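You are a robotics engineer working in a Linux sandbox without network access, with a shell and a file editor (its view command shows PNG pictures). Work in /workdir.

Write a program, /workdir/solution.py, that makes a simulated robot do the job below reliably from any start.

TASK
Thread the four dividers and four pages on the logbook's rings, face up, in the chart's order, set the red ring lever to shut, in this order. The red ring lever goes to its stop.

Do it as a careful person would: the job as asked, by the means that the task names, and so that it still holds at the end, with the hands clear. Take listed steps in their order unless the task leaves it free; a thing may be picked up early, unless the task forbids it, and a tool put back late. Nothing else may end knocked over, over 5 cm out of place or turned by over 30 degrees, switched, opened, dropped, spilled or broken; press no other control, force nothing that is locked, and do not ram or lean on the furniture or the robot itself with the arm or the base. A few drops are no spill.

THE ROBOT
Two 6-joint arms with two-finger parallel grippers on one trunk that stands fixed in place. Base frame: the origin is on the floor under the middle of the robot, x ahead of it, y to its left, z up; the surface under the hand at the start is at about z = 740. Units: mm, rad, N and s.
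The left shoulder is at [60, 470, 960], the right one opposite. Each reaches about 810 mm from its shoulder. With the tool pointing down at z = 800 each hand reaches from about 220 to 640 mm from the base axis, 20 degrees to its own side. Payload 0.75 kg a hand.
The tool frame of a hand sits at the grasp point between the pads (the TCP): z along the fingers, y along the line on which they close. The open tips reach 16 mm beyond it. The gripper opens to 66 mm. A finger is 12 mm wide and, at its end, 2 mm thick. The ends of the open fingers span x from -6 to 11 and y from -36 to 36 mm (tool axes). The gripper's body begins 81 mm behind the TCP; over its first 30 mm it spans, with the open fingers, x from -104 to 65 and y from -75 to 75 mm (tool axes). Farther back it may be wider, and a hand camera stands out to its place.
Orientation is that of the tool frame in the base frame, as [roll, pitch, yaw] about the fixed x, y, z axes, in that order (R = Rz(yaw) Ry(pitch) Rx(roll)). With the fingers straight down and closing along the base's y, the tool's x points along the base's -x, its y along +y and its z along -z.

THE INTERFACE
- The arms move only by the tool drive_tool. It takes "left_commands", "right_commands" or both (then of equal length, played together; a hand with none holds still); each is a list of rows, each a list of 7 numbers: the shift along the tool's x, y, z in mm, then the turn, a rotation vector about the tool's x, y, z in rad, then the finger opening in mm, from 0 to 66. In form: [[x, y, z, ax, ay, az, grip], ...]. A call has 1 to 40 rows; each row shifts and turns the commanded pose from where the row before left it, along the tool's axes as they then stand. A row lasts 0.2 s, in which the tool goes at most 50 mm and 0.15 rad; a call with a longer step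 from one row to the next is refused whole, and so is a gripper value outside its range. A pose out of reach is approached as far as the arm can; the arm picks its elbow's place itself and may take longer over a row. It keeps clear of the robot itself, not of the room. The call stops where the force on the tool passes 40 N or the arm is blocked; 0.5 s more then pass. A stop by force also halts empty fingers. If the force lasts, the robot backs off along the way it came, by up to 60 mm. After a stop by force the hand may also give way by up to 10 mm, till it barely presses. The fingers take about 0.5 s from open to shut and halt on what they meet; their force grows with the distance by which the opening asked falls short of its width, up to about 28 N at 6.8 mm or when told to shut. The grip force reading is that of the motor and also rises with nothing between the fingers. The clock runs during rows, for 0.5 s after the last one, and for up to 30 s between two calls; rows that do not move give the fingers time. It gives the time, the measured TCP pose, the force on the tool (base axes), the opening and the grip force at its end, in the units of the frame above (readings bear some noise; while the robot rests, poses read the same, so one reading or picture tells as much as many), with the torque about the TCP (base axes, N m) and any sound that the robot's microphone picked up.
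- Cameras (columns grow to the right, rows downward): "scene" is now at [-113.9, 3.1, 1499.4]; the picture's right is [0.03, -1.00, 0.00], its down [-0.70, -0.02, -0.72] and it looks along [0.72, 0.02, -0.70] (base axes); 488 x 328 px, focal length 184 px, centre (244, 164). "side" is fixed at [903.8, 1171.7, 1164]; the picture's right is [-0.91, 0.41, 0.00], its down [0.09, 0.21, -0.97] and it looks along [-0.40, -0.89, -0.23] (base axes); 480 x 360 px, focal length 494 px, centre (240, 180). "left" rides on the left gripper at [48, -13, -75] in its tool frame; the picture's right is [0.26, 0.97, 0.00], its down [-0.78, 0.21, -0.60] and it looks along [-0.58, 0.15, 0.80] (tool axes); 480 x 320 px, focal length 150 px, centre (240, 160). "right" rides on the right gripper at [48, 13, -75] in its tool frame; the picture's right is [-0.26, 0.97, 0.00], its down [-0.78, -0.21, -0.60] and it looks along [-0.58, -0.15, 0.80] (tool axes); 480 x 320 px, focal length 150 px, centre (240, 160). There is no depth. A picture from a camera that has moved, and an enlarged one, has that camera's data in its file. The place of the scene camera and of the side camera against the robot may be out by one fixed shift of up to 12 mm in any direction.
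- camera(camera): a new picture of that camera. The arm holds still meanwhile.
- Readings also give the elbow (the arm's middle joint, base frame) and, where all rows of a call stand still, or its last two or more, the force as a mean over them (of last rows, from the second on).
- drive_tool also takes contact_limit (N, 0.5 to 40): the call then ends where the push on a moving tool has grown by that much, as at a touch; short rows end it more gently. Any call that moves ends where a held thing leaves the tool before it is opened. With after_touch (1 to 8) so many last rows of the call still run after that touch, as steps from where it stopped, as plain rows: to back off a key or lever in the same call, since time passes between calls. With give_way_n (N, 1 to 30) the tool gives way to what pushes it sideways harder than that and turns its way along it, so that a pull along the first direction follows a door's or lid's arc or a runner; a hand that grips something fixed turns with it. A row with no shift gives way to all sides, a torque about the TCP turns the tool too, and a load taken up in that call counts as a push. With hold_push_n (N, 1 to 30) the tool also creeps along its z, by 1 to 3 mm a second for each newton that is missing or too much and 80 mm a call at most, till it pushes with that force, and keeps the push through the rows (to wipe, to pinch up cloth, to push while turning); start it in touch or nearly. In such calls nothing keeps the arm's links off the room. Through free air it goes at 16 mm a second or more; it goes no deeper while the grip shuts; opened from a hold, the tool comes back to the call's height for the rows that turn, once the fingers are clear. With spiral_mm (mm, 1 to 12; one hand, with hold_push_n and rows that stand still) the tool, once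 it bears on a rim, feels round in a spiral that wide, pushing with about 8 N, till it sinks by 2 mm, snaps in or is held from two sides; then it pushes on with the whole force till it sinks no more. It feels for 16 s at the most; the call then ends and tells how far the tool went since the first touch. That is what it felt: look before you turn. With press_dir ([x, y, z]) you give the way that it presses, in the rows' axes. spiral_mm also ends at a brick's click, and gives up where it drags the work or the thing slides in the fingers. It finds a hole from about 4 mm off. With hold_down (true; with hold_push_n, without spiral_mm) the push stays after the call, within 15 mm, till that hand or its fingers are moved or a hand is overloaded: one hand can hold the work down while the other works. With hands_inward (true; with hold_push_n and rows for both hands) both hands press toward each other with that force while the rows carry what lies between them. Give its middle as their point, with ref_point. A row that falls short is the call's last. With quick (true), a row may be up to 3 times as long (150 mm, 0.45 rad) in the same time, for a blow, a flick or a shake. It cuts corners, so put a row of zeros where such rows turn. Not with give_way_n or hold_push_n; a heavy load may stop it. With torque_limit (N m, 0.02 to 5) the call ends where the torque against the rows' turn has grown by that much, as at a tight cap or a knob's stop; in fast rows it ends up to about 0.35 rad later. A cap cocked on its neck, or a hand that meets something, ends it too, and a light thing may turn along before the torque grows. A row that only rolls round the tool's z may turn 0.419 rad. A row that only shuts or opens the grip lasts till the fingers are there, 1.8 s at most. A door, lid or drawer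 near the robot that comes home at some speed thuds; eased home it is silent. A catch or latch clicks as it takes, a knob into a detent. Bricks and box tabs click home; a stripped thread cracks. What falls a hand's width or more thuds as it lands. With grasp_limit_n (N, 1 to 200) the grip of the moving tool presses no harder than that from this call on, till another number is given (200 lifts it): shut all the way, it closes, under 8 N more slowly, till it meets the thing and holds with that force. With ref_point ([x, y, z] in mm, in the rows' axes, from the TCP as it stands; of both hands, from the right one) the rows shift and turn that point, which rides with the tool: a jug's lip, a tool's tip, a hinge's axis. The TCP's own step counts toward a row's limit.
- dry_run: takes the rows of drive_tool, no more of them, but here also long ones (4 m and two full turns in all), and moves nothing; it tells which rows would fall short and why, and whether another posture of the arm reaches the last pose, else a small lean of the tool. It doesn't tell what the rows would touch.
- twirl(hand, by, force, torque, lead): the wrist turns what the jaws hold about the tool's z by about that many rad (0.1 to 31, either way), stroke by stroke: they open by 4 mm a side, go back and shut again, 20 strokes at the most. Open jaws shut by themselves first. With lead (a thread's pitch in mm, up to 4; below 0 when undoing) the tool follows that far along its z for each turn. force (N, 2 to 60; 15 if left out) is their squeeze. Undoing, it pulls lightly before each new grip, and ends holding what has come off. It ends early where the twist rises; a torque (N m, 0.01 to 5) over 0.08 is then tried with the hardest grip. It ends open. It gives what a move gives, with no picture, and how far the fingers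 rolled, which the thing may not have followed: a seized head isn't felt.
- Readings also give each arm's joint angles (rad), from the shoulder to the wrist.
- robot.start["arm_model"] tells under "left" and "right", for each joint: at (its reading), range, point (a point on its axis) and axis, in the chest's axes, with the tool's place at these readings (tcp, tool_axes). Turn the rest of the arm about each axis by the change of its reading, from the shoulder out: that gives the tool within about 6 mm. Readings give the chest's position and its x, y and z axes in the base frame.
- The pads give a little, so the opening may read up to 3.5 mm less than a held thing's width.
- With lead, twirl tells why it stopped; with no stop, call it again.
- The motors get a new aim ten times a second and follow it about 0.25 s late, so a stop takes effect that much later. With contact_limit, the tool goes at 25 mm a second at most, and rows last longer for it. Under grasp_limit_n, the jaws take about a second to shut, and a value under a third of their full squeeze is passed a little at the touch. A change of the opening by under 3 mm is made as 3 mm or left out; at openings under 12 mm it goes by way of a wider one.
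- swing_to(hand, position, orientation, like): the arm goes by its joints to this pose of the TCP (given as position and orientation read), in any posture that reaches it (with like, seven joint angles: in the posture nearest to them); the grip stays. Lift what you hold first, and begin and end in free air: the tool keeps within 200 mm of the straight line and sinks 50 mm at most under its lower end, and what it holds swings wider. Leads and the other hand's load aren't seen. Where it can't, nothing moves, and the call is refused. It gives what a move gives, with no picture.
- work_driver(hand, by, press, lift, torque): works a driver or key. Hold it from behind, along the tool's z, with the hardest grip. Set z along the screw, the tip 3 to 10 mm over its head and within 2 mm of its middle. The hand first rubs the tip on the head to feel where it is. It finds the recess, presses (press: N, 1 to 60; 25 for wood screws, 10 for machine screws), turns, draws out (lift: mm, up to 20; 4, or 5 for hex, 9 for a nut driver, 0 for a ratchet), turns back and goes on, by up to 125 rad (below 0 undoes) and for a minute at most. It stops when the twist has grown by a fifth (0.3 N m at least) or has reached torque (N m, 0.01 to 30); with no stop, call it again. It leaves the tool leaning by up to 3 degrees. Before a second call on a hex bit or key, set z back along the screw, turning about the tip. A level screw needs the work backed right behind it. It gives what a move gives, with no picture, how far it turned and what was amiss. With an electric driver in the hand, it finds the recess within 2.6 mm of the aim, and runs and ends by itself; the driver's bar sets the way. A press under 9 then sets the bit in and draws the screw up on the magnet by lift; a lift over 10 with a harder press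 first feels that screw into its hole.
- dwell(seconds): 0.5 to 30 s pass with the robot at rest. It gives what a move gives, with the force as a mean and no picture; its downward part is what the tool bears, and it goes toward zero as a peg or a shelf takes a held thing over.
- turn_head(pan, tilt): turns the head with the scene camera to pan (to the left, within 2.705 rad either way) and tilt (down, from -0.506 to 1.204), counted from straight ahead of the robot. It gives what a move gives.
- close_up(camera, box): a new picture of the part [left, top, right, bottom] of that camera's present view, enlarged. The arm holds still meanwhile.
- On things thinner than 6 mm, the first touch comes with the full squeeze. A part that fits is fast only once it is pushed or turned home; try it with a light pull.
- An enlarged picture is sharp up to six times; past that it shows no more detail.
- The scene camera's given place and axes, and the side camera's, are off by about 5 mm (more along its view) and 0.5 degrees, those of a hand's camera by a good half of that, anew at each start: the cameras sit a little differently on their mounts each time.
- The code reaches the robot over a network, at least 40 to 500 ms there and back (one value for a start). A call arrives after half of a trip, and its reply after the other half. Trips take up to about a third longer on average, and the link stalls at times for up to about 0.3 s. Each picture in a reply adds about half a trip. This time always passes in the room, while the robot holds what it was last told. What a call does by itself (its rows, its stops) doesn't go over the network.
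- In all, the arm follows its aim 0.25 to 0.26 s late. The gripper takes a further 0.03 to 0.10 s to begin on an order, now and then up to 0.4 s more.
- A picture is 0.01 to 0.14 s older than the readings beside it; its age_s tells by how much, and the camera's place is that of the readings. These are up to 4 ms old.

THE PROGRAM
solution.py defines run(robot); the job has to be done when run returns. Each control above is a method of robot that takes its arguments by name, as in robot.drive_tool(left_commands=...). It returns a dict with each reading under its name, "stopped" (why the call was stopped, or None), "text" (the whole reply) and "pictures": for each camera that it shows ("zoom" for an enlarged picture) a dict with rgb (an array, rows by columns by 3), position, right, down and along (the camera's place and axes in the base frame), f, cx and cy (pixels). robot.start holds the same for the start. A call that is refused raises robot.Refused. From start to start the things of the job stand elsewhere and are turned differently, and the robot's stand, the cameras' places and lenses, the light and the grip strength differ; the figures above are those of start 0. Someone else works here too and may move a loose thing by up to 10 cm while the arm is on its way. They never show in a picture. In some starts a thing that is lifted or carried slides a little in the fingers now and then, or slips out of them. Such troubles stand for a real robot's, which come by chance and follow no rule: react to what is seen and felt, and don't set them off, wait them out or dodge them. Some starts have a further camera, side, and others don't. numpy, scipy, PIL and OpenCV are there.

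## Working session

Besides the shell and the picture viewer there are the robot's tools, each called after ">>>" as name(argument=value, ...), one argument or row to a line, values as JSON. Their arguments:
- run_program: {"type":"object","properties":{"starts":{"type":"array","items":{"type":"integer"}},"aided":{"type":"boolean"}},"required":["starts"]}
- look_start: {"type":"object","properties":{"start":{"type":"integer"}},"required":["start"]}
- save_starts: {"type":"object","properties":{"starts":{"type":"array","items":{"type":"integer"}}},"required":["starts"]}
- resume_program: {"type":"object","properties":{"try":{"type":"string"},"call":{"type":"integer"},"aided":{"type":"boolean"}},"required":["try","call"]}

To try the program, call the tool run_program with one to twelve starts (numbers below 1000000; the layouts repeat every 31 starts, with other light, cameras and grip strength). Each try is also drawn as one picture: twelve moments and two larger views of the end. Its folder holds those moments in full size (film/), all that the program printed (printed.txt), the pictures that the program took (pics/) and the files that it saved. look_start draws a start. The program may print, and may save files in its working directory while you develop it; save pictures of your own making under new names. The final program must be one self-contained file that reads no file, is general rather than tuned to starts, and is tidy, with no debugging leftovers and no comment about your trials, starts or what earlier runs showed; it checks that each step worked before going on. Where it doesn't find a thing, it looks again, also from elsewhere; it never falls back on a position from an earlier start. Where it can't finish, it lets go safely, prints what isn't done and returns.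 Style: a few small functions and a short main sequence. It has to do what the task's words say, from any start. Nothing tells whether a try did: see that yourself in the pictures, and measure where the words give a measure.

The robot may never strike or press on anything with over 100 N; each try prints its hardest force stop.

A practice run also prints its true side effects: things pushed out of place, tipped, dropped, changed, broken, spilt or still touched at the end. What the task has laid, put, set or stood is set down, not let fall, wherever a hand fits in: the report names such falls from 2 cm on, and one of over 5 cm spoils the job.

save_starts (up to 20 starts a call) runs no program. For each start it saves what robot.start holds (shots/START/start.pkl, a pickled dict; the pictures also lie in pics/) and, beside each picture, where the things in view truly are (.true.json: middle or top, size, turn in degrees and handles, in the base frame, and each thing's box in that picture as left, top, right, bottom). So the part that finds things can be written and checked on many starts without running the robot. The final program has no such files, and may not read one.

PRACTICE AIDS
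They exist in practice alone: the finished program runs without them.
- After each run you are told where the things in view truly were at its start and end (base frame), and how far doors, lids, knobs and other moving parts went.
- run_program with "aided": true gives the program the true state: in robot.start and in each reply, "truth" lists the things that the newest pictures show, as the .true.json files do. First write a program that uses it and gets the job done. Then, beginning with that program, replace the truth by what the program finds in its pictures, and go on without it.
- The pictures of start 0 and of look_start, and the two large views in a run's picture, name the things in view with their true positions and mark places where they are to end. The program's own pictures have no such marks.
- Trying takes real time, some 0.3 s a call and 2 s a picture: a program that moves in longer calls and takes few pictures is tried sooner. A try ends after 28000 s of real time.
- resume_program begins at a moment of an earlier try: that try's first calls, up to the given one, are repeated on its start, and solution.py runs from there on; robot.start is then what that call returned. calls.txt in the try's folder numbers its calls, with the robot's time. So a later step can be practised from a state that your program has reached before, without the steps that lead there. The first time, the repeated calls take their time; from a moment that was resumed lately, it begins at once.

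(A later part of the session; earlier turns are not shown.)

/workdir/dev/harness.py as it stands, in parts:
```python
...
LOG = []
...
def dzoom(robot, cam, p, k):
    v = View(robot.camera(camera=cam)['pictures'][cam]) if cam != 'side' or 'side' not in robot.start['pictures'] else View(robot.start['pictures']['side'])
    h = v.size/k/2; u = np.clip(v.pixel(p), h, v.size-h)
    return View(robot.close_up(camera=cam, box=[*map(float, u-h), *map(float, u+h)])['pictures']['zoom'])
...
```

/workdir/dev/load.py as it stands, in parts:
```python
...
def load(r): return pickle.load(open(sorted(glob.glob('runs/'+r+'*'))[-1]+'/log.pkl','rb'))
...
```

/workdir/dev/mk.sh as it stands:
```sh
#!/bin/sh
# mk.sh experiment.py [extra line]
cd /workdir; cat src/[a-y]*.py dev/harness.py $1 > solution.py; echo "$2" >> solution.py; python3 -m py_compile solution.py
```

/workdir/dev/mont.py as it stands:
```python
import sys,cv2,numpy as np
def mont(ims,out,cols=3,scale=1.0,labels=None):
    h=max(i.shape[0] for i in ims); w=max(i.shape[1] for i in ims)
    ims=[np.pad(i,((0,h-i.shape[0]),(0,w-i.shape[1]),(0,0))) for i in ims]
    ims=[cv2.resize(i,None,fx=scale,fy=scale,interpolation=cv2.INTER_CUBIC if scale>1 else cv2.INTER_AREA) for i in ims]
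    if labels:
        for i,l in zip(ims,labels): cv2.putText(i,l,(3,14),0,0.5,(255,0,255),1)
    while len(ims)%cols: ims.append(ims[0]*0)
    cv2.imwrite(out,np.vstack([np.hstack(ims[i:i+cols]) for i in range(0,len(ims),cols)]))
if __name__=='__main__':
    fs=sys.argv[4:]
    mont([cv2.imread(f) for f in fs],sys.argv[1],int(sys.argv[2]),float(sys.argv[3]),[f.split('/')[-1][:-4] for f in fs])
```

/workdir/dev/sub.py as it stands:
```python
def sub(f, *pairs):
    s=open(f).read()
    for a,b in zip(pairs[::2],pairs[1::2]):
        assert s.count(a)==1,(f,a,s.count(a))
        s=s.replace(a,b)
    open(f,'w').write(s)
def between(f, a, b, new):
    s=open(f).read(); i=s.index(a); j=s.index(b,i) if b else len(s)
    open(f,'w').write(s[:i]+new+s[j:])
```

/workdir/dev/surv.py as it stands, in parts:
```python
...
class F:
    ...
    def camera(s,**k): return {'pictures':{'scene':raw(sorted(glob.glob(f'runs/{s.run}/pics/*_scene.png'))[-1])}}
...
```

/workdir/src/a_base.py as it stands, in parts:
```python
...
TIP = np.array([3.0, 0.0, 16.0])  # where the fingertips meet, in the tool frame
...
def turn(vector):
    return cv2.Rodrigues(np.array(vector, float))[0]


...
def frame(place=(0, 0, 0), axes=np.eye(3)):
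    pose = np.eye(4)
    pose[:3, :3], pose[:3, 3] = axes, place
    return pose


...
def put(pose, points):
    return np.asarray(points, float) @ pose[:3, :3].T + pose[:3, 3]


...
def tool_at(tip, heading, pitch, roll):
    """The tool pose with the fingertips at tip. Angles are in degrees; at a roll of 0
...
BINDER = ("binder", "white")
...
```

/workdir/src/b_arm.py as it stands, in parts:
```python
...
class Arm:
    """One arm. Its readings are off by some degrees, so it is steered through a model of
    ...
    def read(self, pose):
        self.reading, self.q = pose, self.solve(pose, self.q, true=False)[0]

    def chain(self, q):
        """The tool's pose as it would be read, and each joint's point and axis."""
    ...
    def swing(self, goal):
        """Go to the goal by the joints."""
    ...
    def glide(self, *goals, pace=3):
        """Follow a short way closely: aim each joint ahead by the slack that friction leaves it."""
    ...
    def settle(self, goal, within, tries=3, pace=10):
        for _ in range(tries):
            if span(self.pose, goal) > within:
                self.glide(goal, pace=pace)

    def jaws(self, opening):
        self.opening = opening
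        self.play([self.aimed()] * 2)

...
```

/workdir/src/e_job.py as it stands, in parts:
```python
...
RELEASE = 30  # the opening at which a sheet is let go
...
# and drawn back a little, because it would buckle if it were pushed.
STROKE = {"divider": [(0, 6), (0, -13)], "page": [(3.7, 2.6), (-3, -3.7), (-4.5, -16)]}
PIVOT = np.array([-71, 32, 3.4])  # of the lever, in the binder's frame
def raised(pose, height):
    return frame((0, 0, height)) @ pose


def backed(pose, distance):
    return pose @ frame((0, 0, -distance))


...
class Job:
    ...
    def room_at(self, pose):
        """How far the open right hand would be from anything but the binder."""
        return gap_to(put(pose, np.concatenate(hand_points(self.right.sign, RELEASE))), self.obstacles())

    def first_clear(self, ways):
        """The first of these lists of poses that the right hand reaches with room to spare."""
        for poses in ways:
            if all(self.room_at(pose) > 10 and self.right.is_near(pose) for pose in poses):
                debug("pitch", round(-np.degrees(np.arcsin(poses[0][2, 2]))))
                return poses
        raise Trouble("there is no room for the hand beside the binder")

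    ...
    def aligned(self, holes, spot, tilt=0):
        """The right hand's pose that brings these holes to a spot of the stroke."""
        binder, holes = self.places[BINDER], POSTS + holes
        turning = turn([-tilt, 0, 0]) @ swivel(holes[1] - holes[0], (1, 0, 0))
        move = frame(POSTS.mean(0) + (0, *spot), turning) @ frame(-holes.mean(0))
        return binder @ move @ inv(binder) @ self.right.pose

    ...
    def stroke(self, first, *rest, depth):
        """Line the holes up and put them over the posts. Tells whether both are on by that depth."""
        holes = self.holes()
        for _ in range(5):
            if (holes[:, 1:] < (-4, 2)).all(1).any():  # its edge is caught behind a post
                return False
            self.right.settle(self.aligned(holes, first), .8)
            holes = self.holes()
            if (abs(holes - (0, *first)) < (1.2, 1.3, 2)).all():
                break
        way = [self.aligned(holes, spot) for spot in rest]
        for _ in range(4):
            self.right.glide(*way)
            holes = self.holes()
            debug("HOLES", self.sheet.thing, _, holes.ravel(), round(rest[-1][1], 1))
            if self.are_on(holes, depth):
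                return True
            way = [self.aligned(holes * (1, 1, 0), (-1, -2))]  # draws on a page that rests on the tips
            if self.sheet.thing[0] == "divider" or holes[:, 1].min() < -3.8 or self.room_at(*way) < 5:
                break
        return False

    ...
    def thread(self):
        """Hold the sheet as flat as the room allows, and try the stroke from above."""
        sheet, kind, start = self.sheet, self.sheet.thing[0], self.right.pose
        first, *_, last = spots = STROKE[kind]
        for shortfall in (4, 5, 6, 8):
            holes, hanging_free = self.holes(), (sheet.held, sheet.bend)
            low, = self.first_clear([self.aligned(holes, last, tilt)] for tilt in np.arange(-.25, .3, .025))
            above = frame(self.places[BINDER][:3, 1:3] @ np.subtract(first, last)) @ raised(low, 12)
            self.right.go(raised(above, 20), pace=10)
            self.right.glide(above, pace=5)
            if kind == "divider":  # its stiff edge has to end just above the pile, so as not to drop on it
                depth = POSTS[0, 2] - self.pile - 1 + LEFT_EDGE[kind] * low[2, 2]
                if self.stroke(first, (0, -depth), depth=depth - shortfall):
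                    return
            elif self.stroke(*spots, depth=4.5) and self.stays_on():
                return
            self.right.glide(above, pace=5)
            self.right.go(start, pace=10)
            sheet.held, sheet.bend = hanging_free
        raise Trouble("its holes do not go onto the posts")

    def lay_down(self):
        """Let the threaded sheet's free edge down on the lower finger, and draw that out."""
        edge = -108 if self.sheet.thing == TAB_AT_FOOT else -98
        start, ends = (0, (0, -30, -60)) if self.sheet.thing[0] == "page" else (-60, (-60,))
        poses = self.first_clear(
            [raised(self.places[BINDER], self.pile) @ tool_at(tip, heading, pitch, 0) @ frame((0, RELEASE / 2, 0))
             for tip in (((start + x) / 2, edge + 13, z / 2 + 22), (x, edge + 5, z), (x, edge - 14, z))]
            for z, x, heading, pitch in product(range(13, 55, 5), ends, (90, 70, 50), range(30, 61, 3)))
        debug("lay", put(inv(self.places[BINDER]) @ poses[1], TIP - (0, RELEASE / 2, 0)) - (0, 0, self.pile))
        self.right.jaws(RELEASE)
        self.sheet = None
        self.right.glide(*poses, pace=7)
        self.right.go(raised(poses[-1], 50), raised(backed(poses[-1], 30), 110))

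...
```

```bash
cd /workdir && export OPENBLAS_NUM_THREADS=1; for x in "056_start1020 575 592" "056_start1111 125 145" "048_start777041 548 566" "056_start1104 122 140"; do set -- $x; echo $1; awk -v a=$2 -v b=$3 '$1>=a && $1<=b && ($2=="holes"||$2=="pitch"||$2=="LOOSE"||$2=="HOLES")' runs/$1/dbg.txt; done; python3 - <<'E'
import glob,re,numpy as np,collections
R=collections.defaultdict(list)
for d in sorted(glob.glob('runs/04[2678]*')+glob.glob('runs/056*')):
    try: L=open(d+'/dbg.txt').read().split('\n')
    except: continue
    cur=None
    for l in L:
        w=l.split()
        if len(w)<2: continue
        if w[1]=='pitch':
            if cur and cur[1]: R[cur[1]].append((cur[0],cur[2],cur[3],cur[4]))
            cur=[int(w[2]),None,None,0,0]
        if w[1]=='HOLES':
            h=np.array(re.search(r'\[(.*)\]',l).group(1).split(),float)
            cur[1]=w[2][2:5]; cur[2]=max(h[2],h[5]); cur[3]+=1; cur[4]=float(w[-1]) if not w[-1].endswith(']') else 0
for k,v in R.items():
    v=np.array(v,float); print(k)
    for a in range(10,50,4):
        m=(v[:,0]>=a)&(v[:,0]<a+4)
        if m.any():
            ok=(v[m,1]<-4.5) if k=='pag' else (v[m,1]<v[m,3]+4)
            print(a,m.sum(),round(ok.mean(),2),round((ok&(v[m,2]==1)).mean(),2),np.percentile(v[m,1],[10,50,90]).round(1))
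E
```

```text
056_start1020
575 holes [-0.2  1.6 12.8 -0.1 -0.1 10.1]
579 holes [-1.2  8.9 11.6 -2.9  6.2  3.7]
584 holes [ 0.4  3.6  2.  -0.6  3.1  0.8]
587 holes [  0.4  -1.2 -10.5   0.4   0.1  -8.6]
587 HOLES ('page', 'red') 0 [  0.4  -1.2 -10.5   0.4   0.1  -8.6] -16
590 holes [  1.3  -1.  -15.7   0.9  -0.7 -15.9]
590 LOOSE [  1.3  -1.  -15.7   0.9  -0.7 -15.9] True
590 pitch 39
056_start1111
126 holes [ 0.1  1.8 11.9  0.2  2.1 11.5]
131 holes [-0.9  4.3  1.9 -1.   4.   1.6]
134 holes [ 0.2  4.8 -2.8  0.3  5.8 -3.9]
134 HOLES ('page', 'blue') 0 [ 0.2  4.8 -2.8  0.3  5.8 -3.9] -16
137 holes [ 1.  -1.  -6.6  1.3  2.7 -2. ]
137 HOLES ('page', 'blue') 1 [ 1.  -1.  -6.6  1.3  2.7 -2. ] -16
140 holes [ -0.3  -1.8 -12.2  -0.2  -1.9  -7.8]
140 HOLES ('page', 'blue') 2 [ -0.3  -1.8 -12.2  -0.2  -1.9  -7.8] -16
143 holes [ -0.7  -1.1 -22.   -0.6  -1.6 -21.9]
143 LOOSE [ -0.7  -1.1 -22.   -0.6  -1.6 -21.9] True
143 pitch 54
048_start777041
549 holes [-5.7  2.9 52.8 -7.3 -6.7 41. ]
549 pitch 25
553 holes [-1.5  6.3 18.9 -2.6  3.6 11.5]
558 holes [ 0.1  3.5  2.4 -0.5  2.8  1.9]
561 holes [ 1.2 -1.1 -8.4  1.1  0.3 -8.3]
561 HOLES ('page', 'red') 0 [ 1.2 -1.1 -8.4  1.1  0.3 -8.3] -16
564 holes [  1.2  -0.9 -15.6   1.1  -0.3 -16. ]
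564 LOOSE [  1.2  -0.9 -15.6   1.1  -0.3 -16. ] True
564 pitch 39
056_start1104
123 holes [-1.7 -4.  51.  -2.1 -7.3 45.8]
123 pitch 32
127 holes [ 2.4  2.  12.3  2.3  1.7 11.7]
131 holes [ 0.4  4.2  3.6 -0.3  4.1  4.3]
134 holes [ 2.5  5.7 -2.6  3.2  5.6 -4.4]
134 HOLES ('page', 'blue') 0 [ 2.5  5.7 -2.6  3.2  5.6 -4.4] -16
137 holes [-0.1 -2.  -7.8 -0.3  1.5 -3.9]
137 HOLES ('page', 'blue') 1 [-0.1 -2.  -7.8 -0.3  1.5 -3.9] -16
div
26 77 0.94 0.94 [-17.9 -14.2 -11.2]
34 12 1.0 1.0 [-16.5 -14.  -11.8]
pag
18 1 1.0 0.0 [-4.9 -4.9 -4.9]
22 20 1.0 0.9 [-10.6  -9.2  -5.5]
26 7 1.0 0.71 [-9.5 -5.6 -4.9]
30 58 0.93 0.57 [-12.3  -7.8  -5. ]
34 5 1.0 0.4 [-10.4  -5.9  -5. ]
```

```bash
cd /workdir && export OPENBLAS_NUM_THREADS=1; cp -r src old/src_d; python3 - <<'E'
exec(open('dev/sub.py').read())
sub('src/e_job.py',
'STROKE = {"divider": [(0, 6), (0, -13)], "page"','STROKE = {"divider": [(0, 6), (0, -21)], "page"',
'''    def first_clear(self, ways):
        """The first of these lists of poses that the right hand reaches with room to spare."""
        for poses in ways:
            if all(self.room_at(pose) > 10 and''','''    def first_clear(self, ways, room):
        """The first of these lists of poses that the right hand reaches with this room to spare."""
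        for poses in ways:
            if all(self.room_at(pose) > room and''',
'''        way = [self.aligned(holes, spot) for spot in rest]
''','''        way = [self.aligned(holes, spot) for spot in rest]
        way[-1] = raised(way[-1], max(0, 7 - self.room_at(way[-1])))
''',
'self.room_at(*way) < 5','self.room_at(*way) < 7',
'''low, = self.first_clear([self.aligned(holes, last, tilt)] for tilt in np.arange(-.25, .3, .025))''',
'''low, = self.first_clear(([self.aligned(holes, last, tilt)] for tilt in np.arange(-.25, .35, .015)), 13)''',
'''            [raised(self.places[BINDER], self.pile) @ tool_at(tip, heading, pitch, 0) @ frame((0, RELEASE / 2, 0))
             for tip in (((start + x) / 2, edge + 13, z / 2 + 22), (x, edge + 5, z), (x, edge - 14, z))]
            for z, x, heading, pitch in product(range(13, 55, 5), ends, (90, 70, 50), range(30, 61, 3)))
''','''            ([raised(self.places[BINDER], self.pile) @ tool_at(tip, heading, pitch, 0) @ frame((0, RELEASE / 2, 0))
              for tip in (((start + x) / 2, edge + 13, z / 2 + 22), (x, edge + 5, z), (x, edge - 14, z))]
             for z, x, heading, pitch in product(range(13, 55, 5), ends, (90, 70, 50), range(30, 61, 3))), 10)
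''')
E
diff old/src_d/e_job.py src/e_job.py
cat > dev/e22.py <<'E'
def exp(robot):
    st = robot.start; p = np.array(st['right_position'])
    print(p, st['right_orientation'], st['right_width'], st['right_force'])
    T = frame(p, Rotation.from_euler('xyz', st['right_orientation']).as_matrix())
    q = put(T, TIP)
    dzoom(robot, 'scene', q + (40, -20, 0), 6)
    try: dzoom(robot, 'side', q, 6)
    except Exception as e: print(e)
    dzoom(robot, 'left', q, 6)
    dzoom(robot, 'right', q, 2.5)
E
sh dev/mk.sh dev/e22.py
```

```text
8c8
< STROKE = {"divider": [(0, 6), (0, -13)], "page": [(3.7, 2.6), (-3, -3.7), (-4.5, -16)]}
---
> STROKE = {"divider": [(0, 6), (0, -21)], "page": [(3.7, 2.6), (-3, -3.7), (-4.5, -16)]}
144,145c144,145
<     def first_clear(self, ways):
<         """The first of these lists of poses that the right hand reaches with room to spare."""
---
>     def first_clear(self, ways, room):
>         """The first of these lists of poses that the right hand reaches with this room to spare."""
147c147
<             if all(self.room_at(pose) > 10 and self.right.is_near(pose) for pose in poses):
---
>             if all(self.room_at(pose) > room and self.right.is_near(pose) for pose in poses):
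202a203
>         way[-1] = raised(way[-1], max(0, 7 - self.room_at(way[-1])))
210c211
<             if self.sheet.thing[0] == "divider" or holes[:, 1].min() < -3.8 or self.room_at(*way) < 5:
---
>             if self.sheet.thing[0] == "divider" or holes[:, 1].min() < -3.8 or self.room_at(*way) < 7:
230c231
<             low, = self.first_clear([self.aligned(holes, last, tilt)] for tilt in np.arange(-.25, .3, .025))
---
>             low, = self.first_clear(([self.aligned(holes, last, tilt)] for tilt in np.arange(-.25, .35, .015)), 13)
250,252c251,253
<             [raised(self.places[BINDER], self.pile) @ tool_at(tip, heading, pitch, 0) @ frame((0, RELEASE / 2, 0))
<              for tip in (((start + x) / 2, edge + 13, z / 2 + 22), (x, edge + 5, z), (x, edge - 14, z))]
<             for z, x, heading, pitch in product(range(13, 55, 5), ends, (90, 70, 50), range(30, 61, 3)))
---
>             ([raised(self.places[BINDER], self.pile) @ tool_at(tip, heading, pitch, 0) @ frame((0, RELEASE / 2, 0))
>               for tip in (((start + x) / 2, edge + 13, z / 2 + 22), (x, edge + 5, z), (x, edge - 14, z))]
>              for z, x, heading, pitch in product(range(13, 55, 5), ends, (90, 70, 50), range(30, 61, 3))), 10)
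```

>>> resume_program(
  try="059_start611838",
  call=535,
  aided=true,
)

```text
start 611838: the program ran to its end; ended at 829 s after 8 calls; force stops 0; side effects: logbook lever is still touched; picture: runs/061_start611838/film.png
truly, at the start (base frame, mm): blue divider middle [565.0, 267.0, 786.0], turned -92.0 degrees; shut down page middle [380.0, -254.0, 762.0], its own corners [[294.0, -204.0, 761.0], [294.0, -312.0, 762.0], [465.0, -312.0, 762.0], [465.0, -204.0, 762.0]], 100% lying open; green divider middle [548.0, -413.0, 786.0], turned -88.0 degrees; cameras page middle [380.0, 436.0, 762.0], its own corners [[295.0, 486.0, 761.0], [295.0, 378.0, 761.0], [466.0, 378.0, 762.0], [466.0, 486.0, 762.0]], 100% lying open; yellow divider middle [549.0, 445.0, 786.0], turned -98.0 degrees; batteries page middle [380.0, -388.0, 762.0], its own corners [[294.0, -338.0, 761.0], [294.0, -446.0, 761.0], [465.0, -446.0, 762.0], [465.0, -338.0, 762.0]], 100% lying open; red divider middle [545.0, -245.0, 786.0], turned -92.0 degrees; start up page middle [380.0, 302.0, 762.0], its own corners [[295.0, 352.0, 761.0], [295.0, 244.0, 761.0], [466.0, 244.0, 762.0], [466.0, 352.0, 762.0]], 100% lying open; logbook binder middle [509.0, -64.0, 756.0], turned -85.0 degrees; red ring lever middle [418.0, -7.0, 751.0], turned to 45.0 degrees (shut 0.0, open 45.0); logbook ring bow middle [503.0, 13.0, 774.0], turned to 45.0 degrees (shut 0.0, open 45.0); logbook spine middle [501.0, 39.0, 741.0], turned to -0.0 degrees (shut 90.0, open 0.0); logbook front cover middle [493.0, 141.0, 741.0], turned to -0.0 degrees (shut 90.0, open 0.0)
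truly, at the end (base frame, mm): blue divider middle [507.0, -75.0, 744.0], turned -87.0 degrees; shut down page middle [510.0, -69.0, 745.0], its own corners [[420.0, -26.0, 745.0], [429.0, -133.0, 745.0], [599.0, -120.0, 745.0], [591.0, -12.0, 745.0]], 100% lying open; green divider middle [509.0, -75.0, 746.0], turned -87.0 degrees; cameras page middle [509.0, -69.0, 747.0], its own corners [[420.0, -26.0, 747.0], [428.0, -133.0, 747.0], [598.0, -121.0, 747.0], [591.0, -13.0, 747.0]], 100% lying open; yellow divider middle [511.0, -73.0, 748.0], turned -86.0 degrees; batteries page middle [511.0, -69.0, 749.0], its own corners [[421.0, -27.0, 749.0], [431.0, -134.0, 749.0], [601.0, -119.0, 749.0], [592.0, -12.0, 749.0]], 100% lying open; red divider middle [511.0, -75.0, 750.0], turned -86.0 degrees; start up page middle [510.0, -69.0, 751.0], its own corners [[420.0, -27.0, 750.0], [430.0, -135.0, 750.0], [600.0, -119.0, 750.0], [590.0, -12.0, 751.0]], 100% lying open; logbook binder middle [509.0, -62.0, 756.0], turned -85.0 degrees; red ring lever middle [418.0, -6.0, 751.0], turned to 45.0 degrees (shut 0.0, open 45.0); logbook ring bow middle [503.0, 14.0, 774.0], turned to 45.0 degrees (shut 0.0, open 45.0); logbook spine middle [501.0, 40.0, 742.0], turned to -0.1 degrees (shut 90.0, open 0.0); logbook front cover middle [493.0, 142.0, 742.0], turned to 0.0 degrees (shut 90.0, open 0.0); filing chart middle [787.0, 84.0, 873.0], turned -84.0 degrees
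truly, parts that move: red ring lever turns from 0 (shut) to 45 (open) degrees: 45 at the start, 45 to 45 on the way, 45 at the end; logbook ring bow turns from 0 (shut) to 45 (open) degrees: 45 at the start, 45 to 45 on the way, 45 at the end; logbook spine turns from 90 (shut) to 0 (open) degrees: -0 at the start, -0.1 to -0 on the way, -0.1 at the end; logbook front cover turns from 90 (shut) to 0 (open) degrees: -0 at the start, -0 to -0 on the way, 0 at the end; hole punch lever turns from 0 (shut) to 16 (open) degrees: -0 at the start, -0 to -0 on the way, -0 at the end
[404.3 -11.  764.9] [-3.138, 0.736, -3.079] 17.1 [0.2, -2.8, 0.5]
```

```bash
cd /workdir; export OPENBLAS_NUM_THREADS=1; d=runs/061_start611838/pics; python3 dev/mont.py /tmp/a.png 2 1.5 $(ls $d/*zoom.png | tail -3); python3 - <<'E'
import cv2,numpy as np
im=cv2.imread('/tmp/a.png'); cv2.imwrite('/tmp/a.png',(255*(im/255.)**.7).astype(np.uint8))
E
```

```text
(no output)
```

View /tmp/a.png

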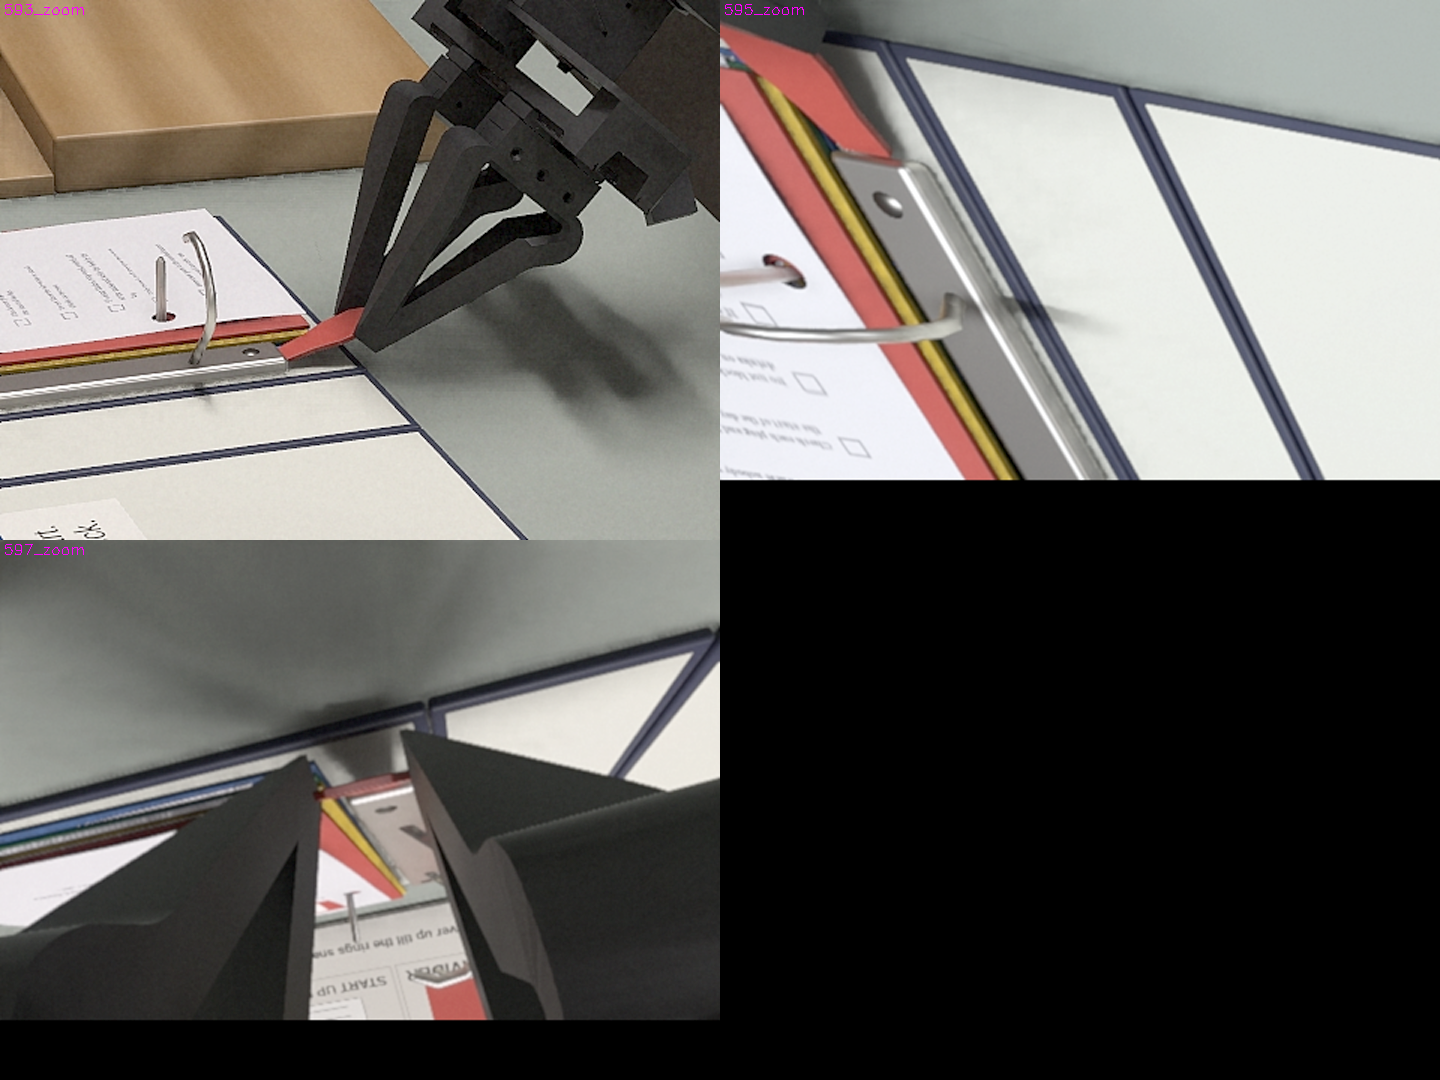

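```bash
cd /workdir && export OPENBLAS_NUM_THREADS=1; python3 - <<'E'
import pickle
st,log=pickle.load(open('runs/061_start611838/log.pkl','rb')); print(st.keys(), st['pictures'].keys()); print(st['text'])
for t in log[1][2]['truth']:
    if 'lever' in t['name'] or 'divider' in t['name'] or 'bow' in t['name']: print(t)
E
cat > dev/e23.py <<'E'
PITCH = 48
def exp(robot):
    arm = Arm(robot, 'right'); arm.opening = 0
    arm.aim = arm.chain(arm.q + (arm.slack[1] - arm.slack[0]) / 2)[0]
    grip = frame(-PIVOT) @ tool_at((-94.5, 32, 7.5), 0, PITCH, -90)
    binder = arm.pose @ inv(frame(PIVOT) @ grip)
    arc = [binder @ frame(PIVOT, turn([0, np.radians(44) * s, 0])) @ grip for s in np.linspace(0, 1, 5)]
    def shot():
        dzoom(robot, 'side', (450, -15, 775), 6); t = robot.truth
        print(len(LOG), put(inv(binder) @ arm.pose, TIP), arm.width, arm.force, t['red ring lever'].get('now'), t['logbook binder']['centre'], t['logbook binder']['yaw'], t['yellow divider']['centre'], t['red divider']['centre'])
    shot()
    for pose in arc[1:]:
        for _ in range(2):
            arm.settle(pose, 1.5, 1); shot()
    arm.jaws(RELEASE); shot()
    arm.glide(backed(arm.pose, 25), pace=6); shot()
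    arm.swing(raised(arc[0], 90)); shot()
E
sh dev/mk.sh dev/e23.py
```

```text
dict_keys(['stopped', 'text', 'time', 'left_position', 'left_orientation', 'left_force', 'left_mean force', 'left_ft_torque', 'left_width', 'left_gripper_force', 'left_joint angles', 'left_elbow', 'right_position', 'right_orientation', 'right_force', 'right_mean force', 'right_ft_torque', 'right_width', 'right_gripper_force', 'right_joint angles', 'right_elbow', "right joints allow a turn about the tool's z of", 'chest position', 'chest axes', 'head pan, tilt', 'truth', 'pictures', 'arm_model']) dict_keys([])
time: 828.0
left_position: [341.4, 467.7, 1044.4]
left_orientation: [3.121, -0.014, 3.051]
left_force: [1.3, 0.7, -0.4]
left_mean force: [1.99, -0.07, -0.24]
left_ft_torque: [0.0, -0.03, 0.01]
left_width: 66.1
left_gripper_force: 0.1
left_joint angles: [0.024, -0.246, 0.0, 1.888, -0.023, 1.513, -0.066]
left_elbow: [44.8, 470.2, 1265.0]
right_position: [404.3, -11.0, 764.9]
right_orientation: [-3.138, 0.736, -3.079]
right_force: [0.2, -2.8, 0.5]
right_mean force: [-0.29, -1.29, 0.04]
right_ft_torque: [0.05, 0.01, 0.13]
right_width: 17.1
right_gripper_force: 23.9
right_joint angles: [1.134, 0.876, 0.0, 1.395, -1.019, 0.766, 1.803]
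right_elbow: [173.0, -227.0, 1106.0]
right joints allow a turn about the tool's z of: [1.222, -4.712]
chest position: [0.0, -0.1, 960.2]
chest axes: [[1.0, 0.0, 0.0], [0.0, 1.0, 0.0], [0.0, 0.0, 1.0]]
head pan, tilt: [0.002, 0.867]
{'name': 'blue divider', 'centre': [507.0, -75.0, 744.0], 'size': [128.0, 171.0, 2.0], 'yaw': -87.0, 'tilt': 0, 'foot_top_z': [743.0, 745.0]}
{'name': 'green divider', 'centre': [509.0, -75.0, 746.0], 'size': [128.0, 171.0, 2.0], 'yaw': -87.0, 'tilt': 0, 'foot_top_z': [745.0, 747.0]}
{'name': 'yellow divider', 'centre': [511.0, -73.0, 748.0], 'size': [128.0, 171.0, 2.0], 'yaw': -86.0, 'tilt': 0, 'foot_top_z': [747.0, 749.0]}
{'name': 'red divider', 'centre': [511.0, -75.0, 750.0], 'size': [128.0, 171.0, 2.0], 'yaw': -86.0, 'tilt': 0, 'foot_top_z': [749.0, 750.0]}
{'name': 'red ring lever', 'centre': [418.0, -6.0, 751.0], 'handles': [[408.0, -6.0, 755.0]], 'moves': 'turns', 'axis': [0.08, -1.0, 0.0], 'pivot': [433.0, -4.0, 746.0], 'now': 45.0, 'shut_open': [0.0, 45.0]}
{'name': 'logbook ring bow', 'centre': [503.0, 14.0, 774.0], 'moves': 'turns', 'axis': [-1.0, -0.08, 0.0], 'pivot': [504.0, 1.0, 746.0], 'now': 45.0, 'shut_open': [0.0, 45.0]}
```

>>> resume_program(
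  try="059_start611838",
  call=535,
  aided=true,
)

```text
start 611838: the program ran to its end; ended at 828 s after 0 calls; force stops 0; side effects: logbook lever is still touched; picture: runs/062_start611838/film.png
truly, at the start (base frame, mm): blue divider middle [565.0, 267.0, 786.0], turned -92.0 degrees; shut down page middle [380.0, -254.0, 762.0], its own corners [[294.0, -204.0, 761.0], [294.0, -312.0, 762.0], [465.0, -312.0, 762.0], [465.0, -204.0, 762.0]], 100% lying open; green divider middle [548.0, -413.0, 786.0], turned -88.0 degrees; cameras page middle [380.0, 436.0, 762.0], its own corners [[295.0, 486.0, 761.0], [295.0, 378.0, 761.0], [466.0, 378.0, 762.0], [466.0, 486.0, 762.0]], 100% lying open; yellow divider middle [549.0, 445.0, 786.0], turned -98.0 degrees; batteries page middle [380.0, -388.0, 762.0], its own corners [[294.0, -338.0, 761.0], [294.0, -446.0, 761.0], [465.0, -446.0, 762.0], [465.0, -338.0, 762.0]], 100% lying open; red divider middle [545.0, -245.0, 786.0], turned -92.0 degrees; start up page middle [380.0, 302.0, 762.0], its own corners [[295.0, 352.0, 761.0], [295.0, 244.0, 761.0], [466.0, 244.0, 762.0], [466.0, 352.0, 762.0]], 100% lying open; logbook binder middle [509.0, -64.0, 756.0], turned -85.0 degrees; red ring lever middle [418.0, -7.0, 751.0], turned to 45.0 degrees (shut 0.0, open 45.0); logbook ring bow middle [503.0, 13.0, 774.0], turned to 45.0 degrees (shut 0.0, open 45.0); logbook spine middle [501.0, 39.0, 741.0], turned to -0.0 degrees (shut 90.0, open 0.0); logbook front cover middle [493.0, 141.0, 741.0], turned to -0.0 degrees (shut 90.0, open 0.0)
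truly, at the end (base frame, mm): blue divider middle [507.0, -75.0, 744.0], turned -87.0 degrees; green divider middle [509.0, -75.0, 746.0], turned -87.0 degrees; cameras page middle [509.0, -69.0, 747.0], its own corners [[420.0, -26.0, 747.0], [428.0, -133.0, 747.0], [598.0, -121.0, 747.0], [591.0, -13.0, 747.0]], 100% lying open; yellow divider middle [511.0, -73.0, 748.0], turned -86.0 degrees; red divider middle [511.0, -75.0, 750.0], turned -86.0 degrees; start up page middle [510.0, -69.0, 751.0], its own corners [[420.0, -27.0, 750.0], [430.0, -135.0, 750.0], [600.0, -119.0, 750.0], [590.0, -12.0, 751.0]], 100% lying open; logbook binder middle [509.0, -62.0, 756.0], turned -85.0 degrees; red ring lever middle [418.0, -6.0, 751.0], turned to 45.0 degrees (shut 0.0, open 45.0); logbook ring bow middle [503.0, 14.0, 774.0], turned to 45.0 degrees (shut 0.0, open 45.0); logbook spine middle [501.0, 40.0, 742.0], turned to -0.1 degrees (shut 90.0, open 0.0); logbook front cover middle [493.0, 142.0, 742.0], turned to 0.0 degrees (shut 90.0, open 0.0); filing chart middle [787.0, 84.0, 873.0], turned -84.0 degrees
truly, parts that move: red ring lever turns from 0 (shut) to 45 (open) degrees: 45 at the start, 45 to 45 on the way, 45 at the end; logbook ring bow turns from 0 (shut) to 45 (open) degrees: 45 at the start, 45 to 45 on the way, 45 at the end; logbook spine turns from 90 (shut) to 0 (open) degrees: -0 at the start, -0.1 to -0 on the way, -0.1 at the end; logbook front cover turns from 90 (shut) to 0 (open) degrees: -0 at the start, -0 to -0 on the way, 0 at the end
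Traceback (most recent call last):
  File "solution.py", line 1268, in exp
    arm = Arm(robot, 'right'); arm.opening = 0
  File "solution.py", line 288, in __init__
    view = self.whole = View(start["pictures"][side])
                             ~~~~~~~~~~~~~~~~~^^^^^^
KeyError: 'right'
```

```bash
cd /workdir && sed -i "s/    arm = Arm(robot, 'right'); arm.opening = 0/    robot.start['pictures'].update(robot.camera(camera='right')['pictures']); robot.start['pictures'].update(robot.camera(camera='side')['pictures'])\n    arm = Arm(robot, 'right'); arm.opening = 0/" dev/e23.py; sh dev/mk.sh dev/e23.py
```

```text
(no output)
```

>>> resume_program(
  try="059_start611838",
  call=535,
  aided=true,
)

```text
start 611838: the program ran to its end; ended at 851 s after 23 calls; force stops 0; side effects: none; picture: runs/063_start611838/film.png
truly, at the start (base frame, mm): blue divider middle [565.0, 267.0, 786.0], turned -92.0 degrees; shut down page middle [380.0, -254.0, 762.0], its own corners [[294.0, -204.0, 761.0], [294.0, -312.0, 762.0], [465.0, -312.0, 762.0], [465.0, -204.0, 762.0]], 100% lying open; green divider middle [548.0, -413.0, 786.0], turned -88.0 degrees; cameras page middle [380.0, 436.0, 762.0], its own corners [[295.0, 486.0, 761.0], [295.0, 378.0, 761.0], [466.0, 378.0, 762.0], [466.0, 486.0, 762.0]], 100% lying open; yellow divider middle [549.0, 445.0, 786.0], turned -98.0 degrees; batteries page middle [380.0, -388.0, 762.0], its own corners [[294.0, -338.0, 761.0], [294.0, -446.0, 761.0], [465.0, -446.0, 762.0], [465.0, -338.0, 762.0]], 100% lying open; red divider middle [545.0, -245.0, 786.0], turned -92.0 degrees; start up page middle [380.0, 302.0, 762.0], its own corners [[295.0, 352.0, 761.0], [295.0, 244.0, 761.0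], [466.0, 244.0, 762.0], [466.0, 352.0, 762.0]], 100% lying open; logbook binder middle [509.0, -64.0, 756.0], turned -85.0 degrees; red ring lever middle [418.0, -7.0, 751.0], turned to 45.0 degrees (shut 0.0, open 45.0); logbook ring bow middle [503.0, 13.0, 774.0], turned to 45.0 degrees (shut 0.0, open 45.0); logbook spine middle [501.0, 39.0, 741.0], turned to -0.0 degrees (shut 90.0, open 0.0); logbook front cover middle [493.0, 141.0, 741.0], turned to -0.0 degrees (shut 90.0, open 0.0)
truly, at the end (base frame, mm): blue divider middle [508.0, -78.0, 744.0], turned -88.0 degrees; shut down page middle [510.0, -72.0, 745.0], its own corners [[422.0, -28.0, 745.0], [428.0, -136.0, 745.0], [599.0, -125.0, 745.0], [592.0, -17.0, 745.0]], 100% lying open; green divider middle [510.0, -78.0, 746.0], turned -88.0 degrees; cameras page middle [510.0, -73.0, 747.0], its own corners [[422.0, -28.0, 747.0], [427.0, -135.0, 747.0], [598.0, -126.0, 747.0], [592.0, -18.0, 747.0]], 100% lying open; yellow divider middle [512.0, -77.0, 748.0], turned -87.0 degrees; batteries page middle [512.0, -72.0, 749.0], its own corners [[423.0, -29.0, 749.0], [431.0, -136.0, 749.0], [601.0, -124.0, 749.0], [593.0, -16.0, 749.0]], 100% lying open; red divider middle [512.0, -79.0, 750.0], turned -87.0 degrees; start up page middle [511.0, -73.0, 751.0], its own corners [[422.0, -30.0, 750.0], [430.0, -137.0, 751.0], [600.0, -124.0, 750.0], [592.0, -16.0, 751.0]], 100% lying open; logbook binder middle [511.0, -66.0, 756.0], turned -86.0 degrees; red ring lever middle [428.0, -7.0, 761.0], turned to -0.0 degrees (shut 0.0, open 45.0); logbook ring bow middle [507.0, -13.0, 775.0], turned to -0.0 degrees (shut 0.0, open 45.0); logbook spine middle [504.0, 37.0, 741.0], turned to -0.0 degrees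 (shut 90.0, open 0.0); logbook front cover middle [498.0, 139.0, 741.0], turned to -0.0 degrees (shut 90.0, open 0.0); filing chart middle [787.0, 84.0, 873.0], turned -84.0 degrees
truly, parts that move: red ring lever turns from 0 (shut) to 45 (open) degrees: 45 at the start, -0 to 45 on the way, -0 at the end; logbook ring bow turns from 0 (shut) to 45 (open) degrees: 45 at the start, -0 to 45 on the way, -0 at the end; logbook spine turns from 90 (shut) to 0 (open) degrees: -0 at the start, -2.7 to -0 on the way, -0 at the end; logbook front cover turns from 90 (shut) to 0 (open) degrees: -0 at the start, -0 to 2 on the way, -0 at the end
3 [-94.5  32.    7.5] 17.1 [ 0.2 -2.8  0.5] 45.0 [509.0, -62.0, 756.0] -85.0 [511.0, -73.0, 748.0] [511.0, -75.0, 750.0]
5 [-95.5  31.2   7.9] 17.1 [-0.5  0.1 -0.7] 44.6 [510.0, -64.0, 756.0] -85.0 [512.0, -75.0, 748.0] [511.0, -77.0, 750.0]
7 [-95.1  31.4   8.3] 17.1 [-1.6 -2.4 -1.6] 43.9 [510.0, -64.0, 756.0] -85.0 [512.0, -75.0, 748.0] [511.0, -77.0, 750.0]
9 [-91.4  30.9  15.8] 17.1 [-2.9 -4.7 -0.6] 34.0 [513.0, -66.0, 758.0] -86.0 [514.0, -77.0, 749.0] [514.0, -79.0, 751.0]
10 [-91.4  30.9  15.8] 17.1 [-2.9 -4.7 -0.6] 34.0 [513.0, -66.0, 758.0] -86.0 [514.0, -77.0, 749.0] [514.0, -79.0, 751.0]
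12 [-88.2  31.9  18.8] 17.1 [ 4.2  4.8 -1.5] 16.7 [512.0, -66.0, 756.0] -86.0 [514.0, -77.0, 748.0] [514.0, -79.0, 750.0]
13 [-88.2  31.9  18.8] 17.1 [ 4.2  4.8 -1.5] 16.7 [512.0, -66.0, 756.0] -86.0 [514.0, -77.0, 748.0] [514.0, -79.0, 750.0]
15 [-84.5  33.   23.8] 17.1 [-6.4 -7.  -1.2] -0.0 [511.0, -66.0, 756.0] -86.0 [512.0, -77.0, 748.0] [512.0, -79.0, 750.0]
17 [-84.3  33.1  23.6] 17.1 [8.3 9.7 5.9] 0.0 [511.0, -66.0, 756.0] -86.0 [512.0, -77.0, 748.0] [512.0, -79.0, 750.0]
19 [-84.4  33.2  23.7] 30.0 [-1.1 -2.  -0.7] -0.0 [511.0, -66.0, 756.0] -86.0 [512.0, -77.0, 748.0] [512.0, -79.0, 750.0]
21 [-86.3  32.   39.1] 30.0 [-3.8 -3.7 -2.1] -0.0 [511.0, -66.0, 756.0] -86.0 [512.0, -77.0, 748.0] [512.0, -79.0, 750.0]
23 [-95.4  28.8  82.3] 30.0 [ 2.7  8.4 -3.1] -0.0 [511.0, -66.0, 756.0] -86.0 [512.0, -77.0, 748.0] [512.0, -79.0, 750.0]
```

```bash
cd /workdir && export OPENBLAS_NUM_THREADS=1; d=runs/063_start611838/pics; python3 dev/mont.py /tmp/a.png 4 .9 $(ls $d/*zoom.png | tail -12 | sed -n '1p;3p;4p;6p;8p;10p;11p;12p'); cat > dev/e24.py <<'E'
def exp(robot):
    st = robot.start
    print(st['right_position'], st['right_orientation'], st['right_width'], st['right_force'], st['stopped'])
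    print([l for l in st['text'].split('\n') if 'sound' in l or 'heard' in l])
    robot.start['pictures'].update(robot.camera(camera='right')['pictures']); robot.start['pictures'].update(robot.camera(camera='side')['pictures'])
    arm = Arm(robot, 'right'); arm.opening = 0
    def shot():
        dzoom(robot, 'side', (470, -15, 775), 5); t = robot.truth
        print(len(LOG), put(arm.pose, TIP), arm.width, arm.force, t['red ring lever'].get('now'), t['logbook binder']['centre'], t['logbook binder']['yaw'], t['yellow divider']['centre'], t['red divider']['centre'])
    shot(); dzoom(robot, 'scene', (470, -15, 775), 6)
    arm.jaws(RELEASE); shot()
    arm.glide(backed(arm.pose, 25), pace=6); shot()
E
sh dev/mk.sh dev/e24.py
```

```text
(no output)
```

View /tmp/a.png

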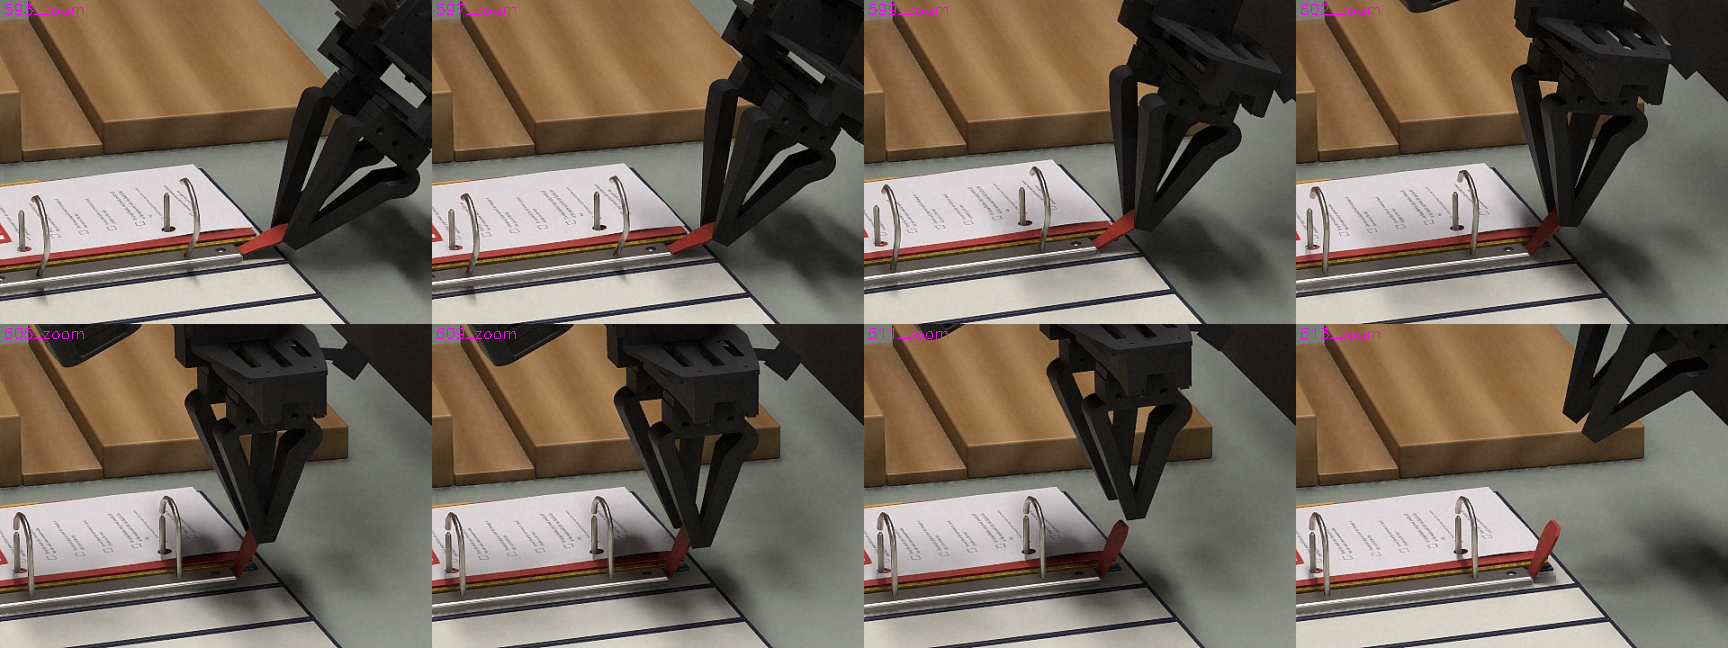

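>>> resume_program(
  try="059_start611838",
  call=541,
  aided=true,
)

```text
start 611838: the program ran to its end; ended at 845 s after 9 calls; force stops 0; side effects: logbook lever is still touched; log divider is still touched; log divider is still touched; picture: runs/064_start611838/film.png
truly, at the start (base frame, mm): blue divider middle [565.0, 267.0, 786.0], turned -92.0 degrees; shut down page middle [380.0, -254.0, 762.0], its own corners [[294.0, -204.0, 761.0], [294.0, -312.0, 762.0], [465.0, -312.0, 762.0], [465.0, -204.0, 762.0]], 100% lying open; green divider middle [548.0, -413.0, 786.0], turned -88.0 degrees; cameras page middle [380.0, 436.0, 762.0], its own corners [[295.0, 486.0, 761.0], [295.0, 378.0, 761.0], [466.0, 378.0, 762.0], [466.0, 486.0, 762.0]], 100% lying open; yellow divider middle [549.0, 445.0, 786.0], turned -98.0 degrees; batteries page middle [380.0, -388.0, 762.0], its own corners [[294.0, -338.0, 761.0], [294.0, -446.0, 761.0], [465.0, -446.0, 762.0], [465.0, -338.0, 762.0]], 100% lying open; red divider middle [545.0, -245.0, 786.0], turned -92.0 degrees; start up page middle [380.0, 302.0, 762.0], its own corners [[295.0, 352.0, 761.0], [295.0, 244.0, 761.0], [466.0, 244.0, 762.0], [466.0, 352.0, 762.0]], 100% lying open; logbook binder middle [509.0, -64.0, 756.0], turned -85.0 degrees; red ring lever middle [418.0, -7.0, 751.0], turned to 45.0 degrees (shut 0.0, open 45.0); logbook ring bow middle [503.0, 13.0, 774.0], turned to 45.0 degrees (shut 0.0, open 45.0); logbook spine middle [501.0, 39.0, 741.0], turned to -0.0 degrees (shut 90.0, open 0.0); logbook front cover middle [493.0, 141.0, 741.0], turned to -0.0 degrees (shut 90.0, open 0.0)
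truly, at the end (base frame, mm): blue divider middle [498.0, -75.0, 752.0], turned -85.0 degrees; shut down page middle [503.0, -72.0, 753.0], its own corners [[411.0, -36.0, 757.0], [428.0, -143.0, 756.0], [597.0, -117.0, 752.0], [580.0, -10.0, 752.0]], 100% lying open; green divider middle [501.0, -74.0, 764.0], turned -84.0 degrees; cameras page middle [503.0, -63.0, 774.0], its own corners [[411.0, -35.0, 777.0], [438.0, -137.0, 755.0], [593.0, -75.0, 750.0], [575.0, -8.0, 784.0]], 92% lying open; yellow divider middle [502.0, -62.0, 805.0], turned -83.0 degrees; batteries page middle [500.0, -61.0, 807.0], its own corners [[411.0, -31.0, 778.0], [421.0, -116.0, 843.0], [591.0, -96.0, 839.0], [578.0, -12.0, 775.0]], 89% lying open; red divider middle [504.0, -59.0, 821.0], turned -79.0 degrees; start up page middle [501.0, -56.0, 816.0], its own corners [[412.0, -31.0, 785.0], [424.0, -113.0, 853.0], [592.0, -96.0, 840.0], [579.0, -6.0, 783.0]], 90% lying open; logbook binder middle [500.0, -65.0, 763.0], turned -84.0 degrees; red ring lever middle [415.0, -11.0, 773.0], turned to 0.9 degrees (shut 0.0, open 45.0); logbook ring bow middle [495.0, -13.0, 785.0], turned to 0.9 degrees (shut 0.0, open 45.0); logbook spine middle [488.0, 38.0, 753.0], turned to -3.0 degrees (shut 90.0, open 0.0); logbook front cover middle [476.0, 139.0, 749.0], turned to -3.0 degrees (shut 90.0, open 0.0); filing chart middle [787.0, 84.0, 873.0], turned -84.0 degrees
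truly, parts that move: red ring lever turns from 0 (shut) to 45 (open) degrees: 45 at the start, 0.9 to 45 on the way, 0.9 at the end; logbook ring bow turns from 0 (shut) to 45 (open) degrees: 45 at the start, 0.9 to 45 on the way, 0.9 at the end; logbook spine turns from 90 (shut) to 0 (open) degrees: -0 at the start, -3 to -0 on the way, -3 at the end; logbook front cover turns from 90 (shut) to 0 (open) degrees: -0 at the start, -3 to 0.4 on the way, -3 at the end
[416.8, -6.1, 783.2] [3.135, 0.154, -3.068] 16.7 [0.6, 2.1, 2.4] None
[]
3 [416.3  -6.  766.9] 16.7 [0.6 2.1 2.4] 1.3 [507.0, -60.0, 756.0] -85.0 [508.0, -55.0, 797.0] [509.0, -51.0, 814.0]
7 [416.   -4.8 767.1] 30.0 [4.  6.4 5.1] 1.0 [507.0, -64.0, 756.0] -84.0 [508.0, -59.0, 797.0] [510.0, -55.0, 814.0]
9 [408.8  -7.2 779.5] 30.0 [ 2.6  2.7 -5.3] 0.9 [500.0, -65.0, 763.0] -84.0 [502.0, -62.0, 805.0] [504.0, -59.0, 821.0]
```

```bash
cd /workdir; export OPENBLAS_NUM_THREADS=1; d=runs/064_start611838/pics; python3 dev/mont.py /tmp/a.png 2 1.6 $(ls $d/*zoom.png | tail -4)
```

```text
(no output)
```

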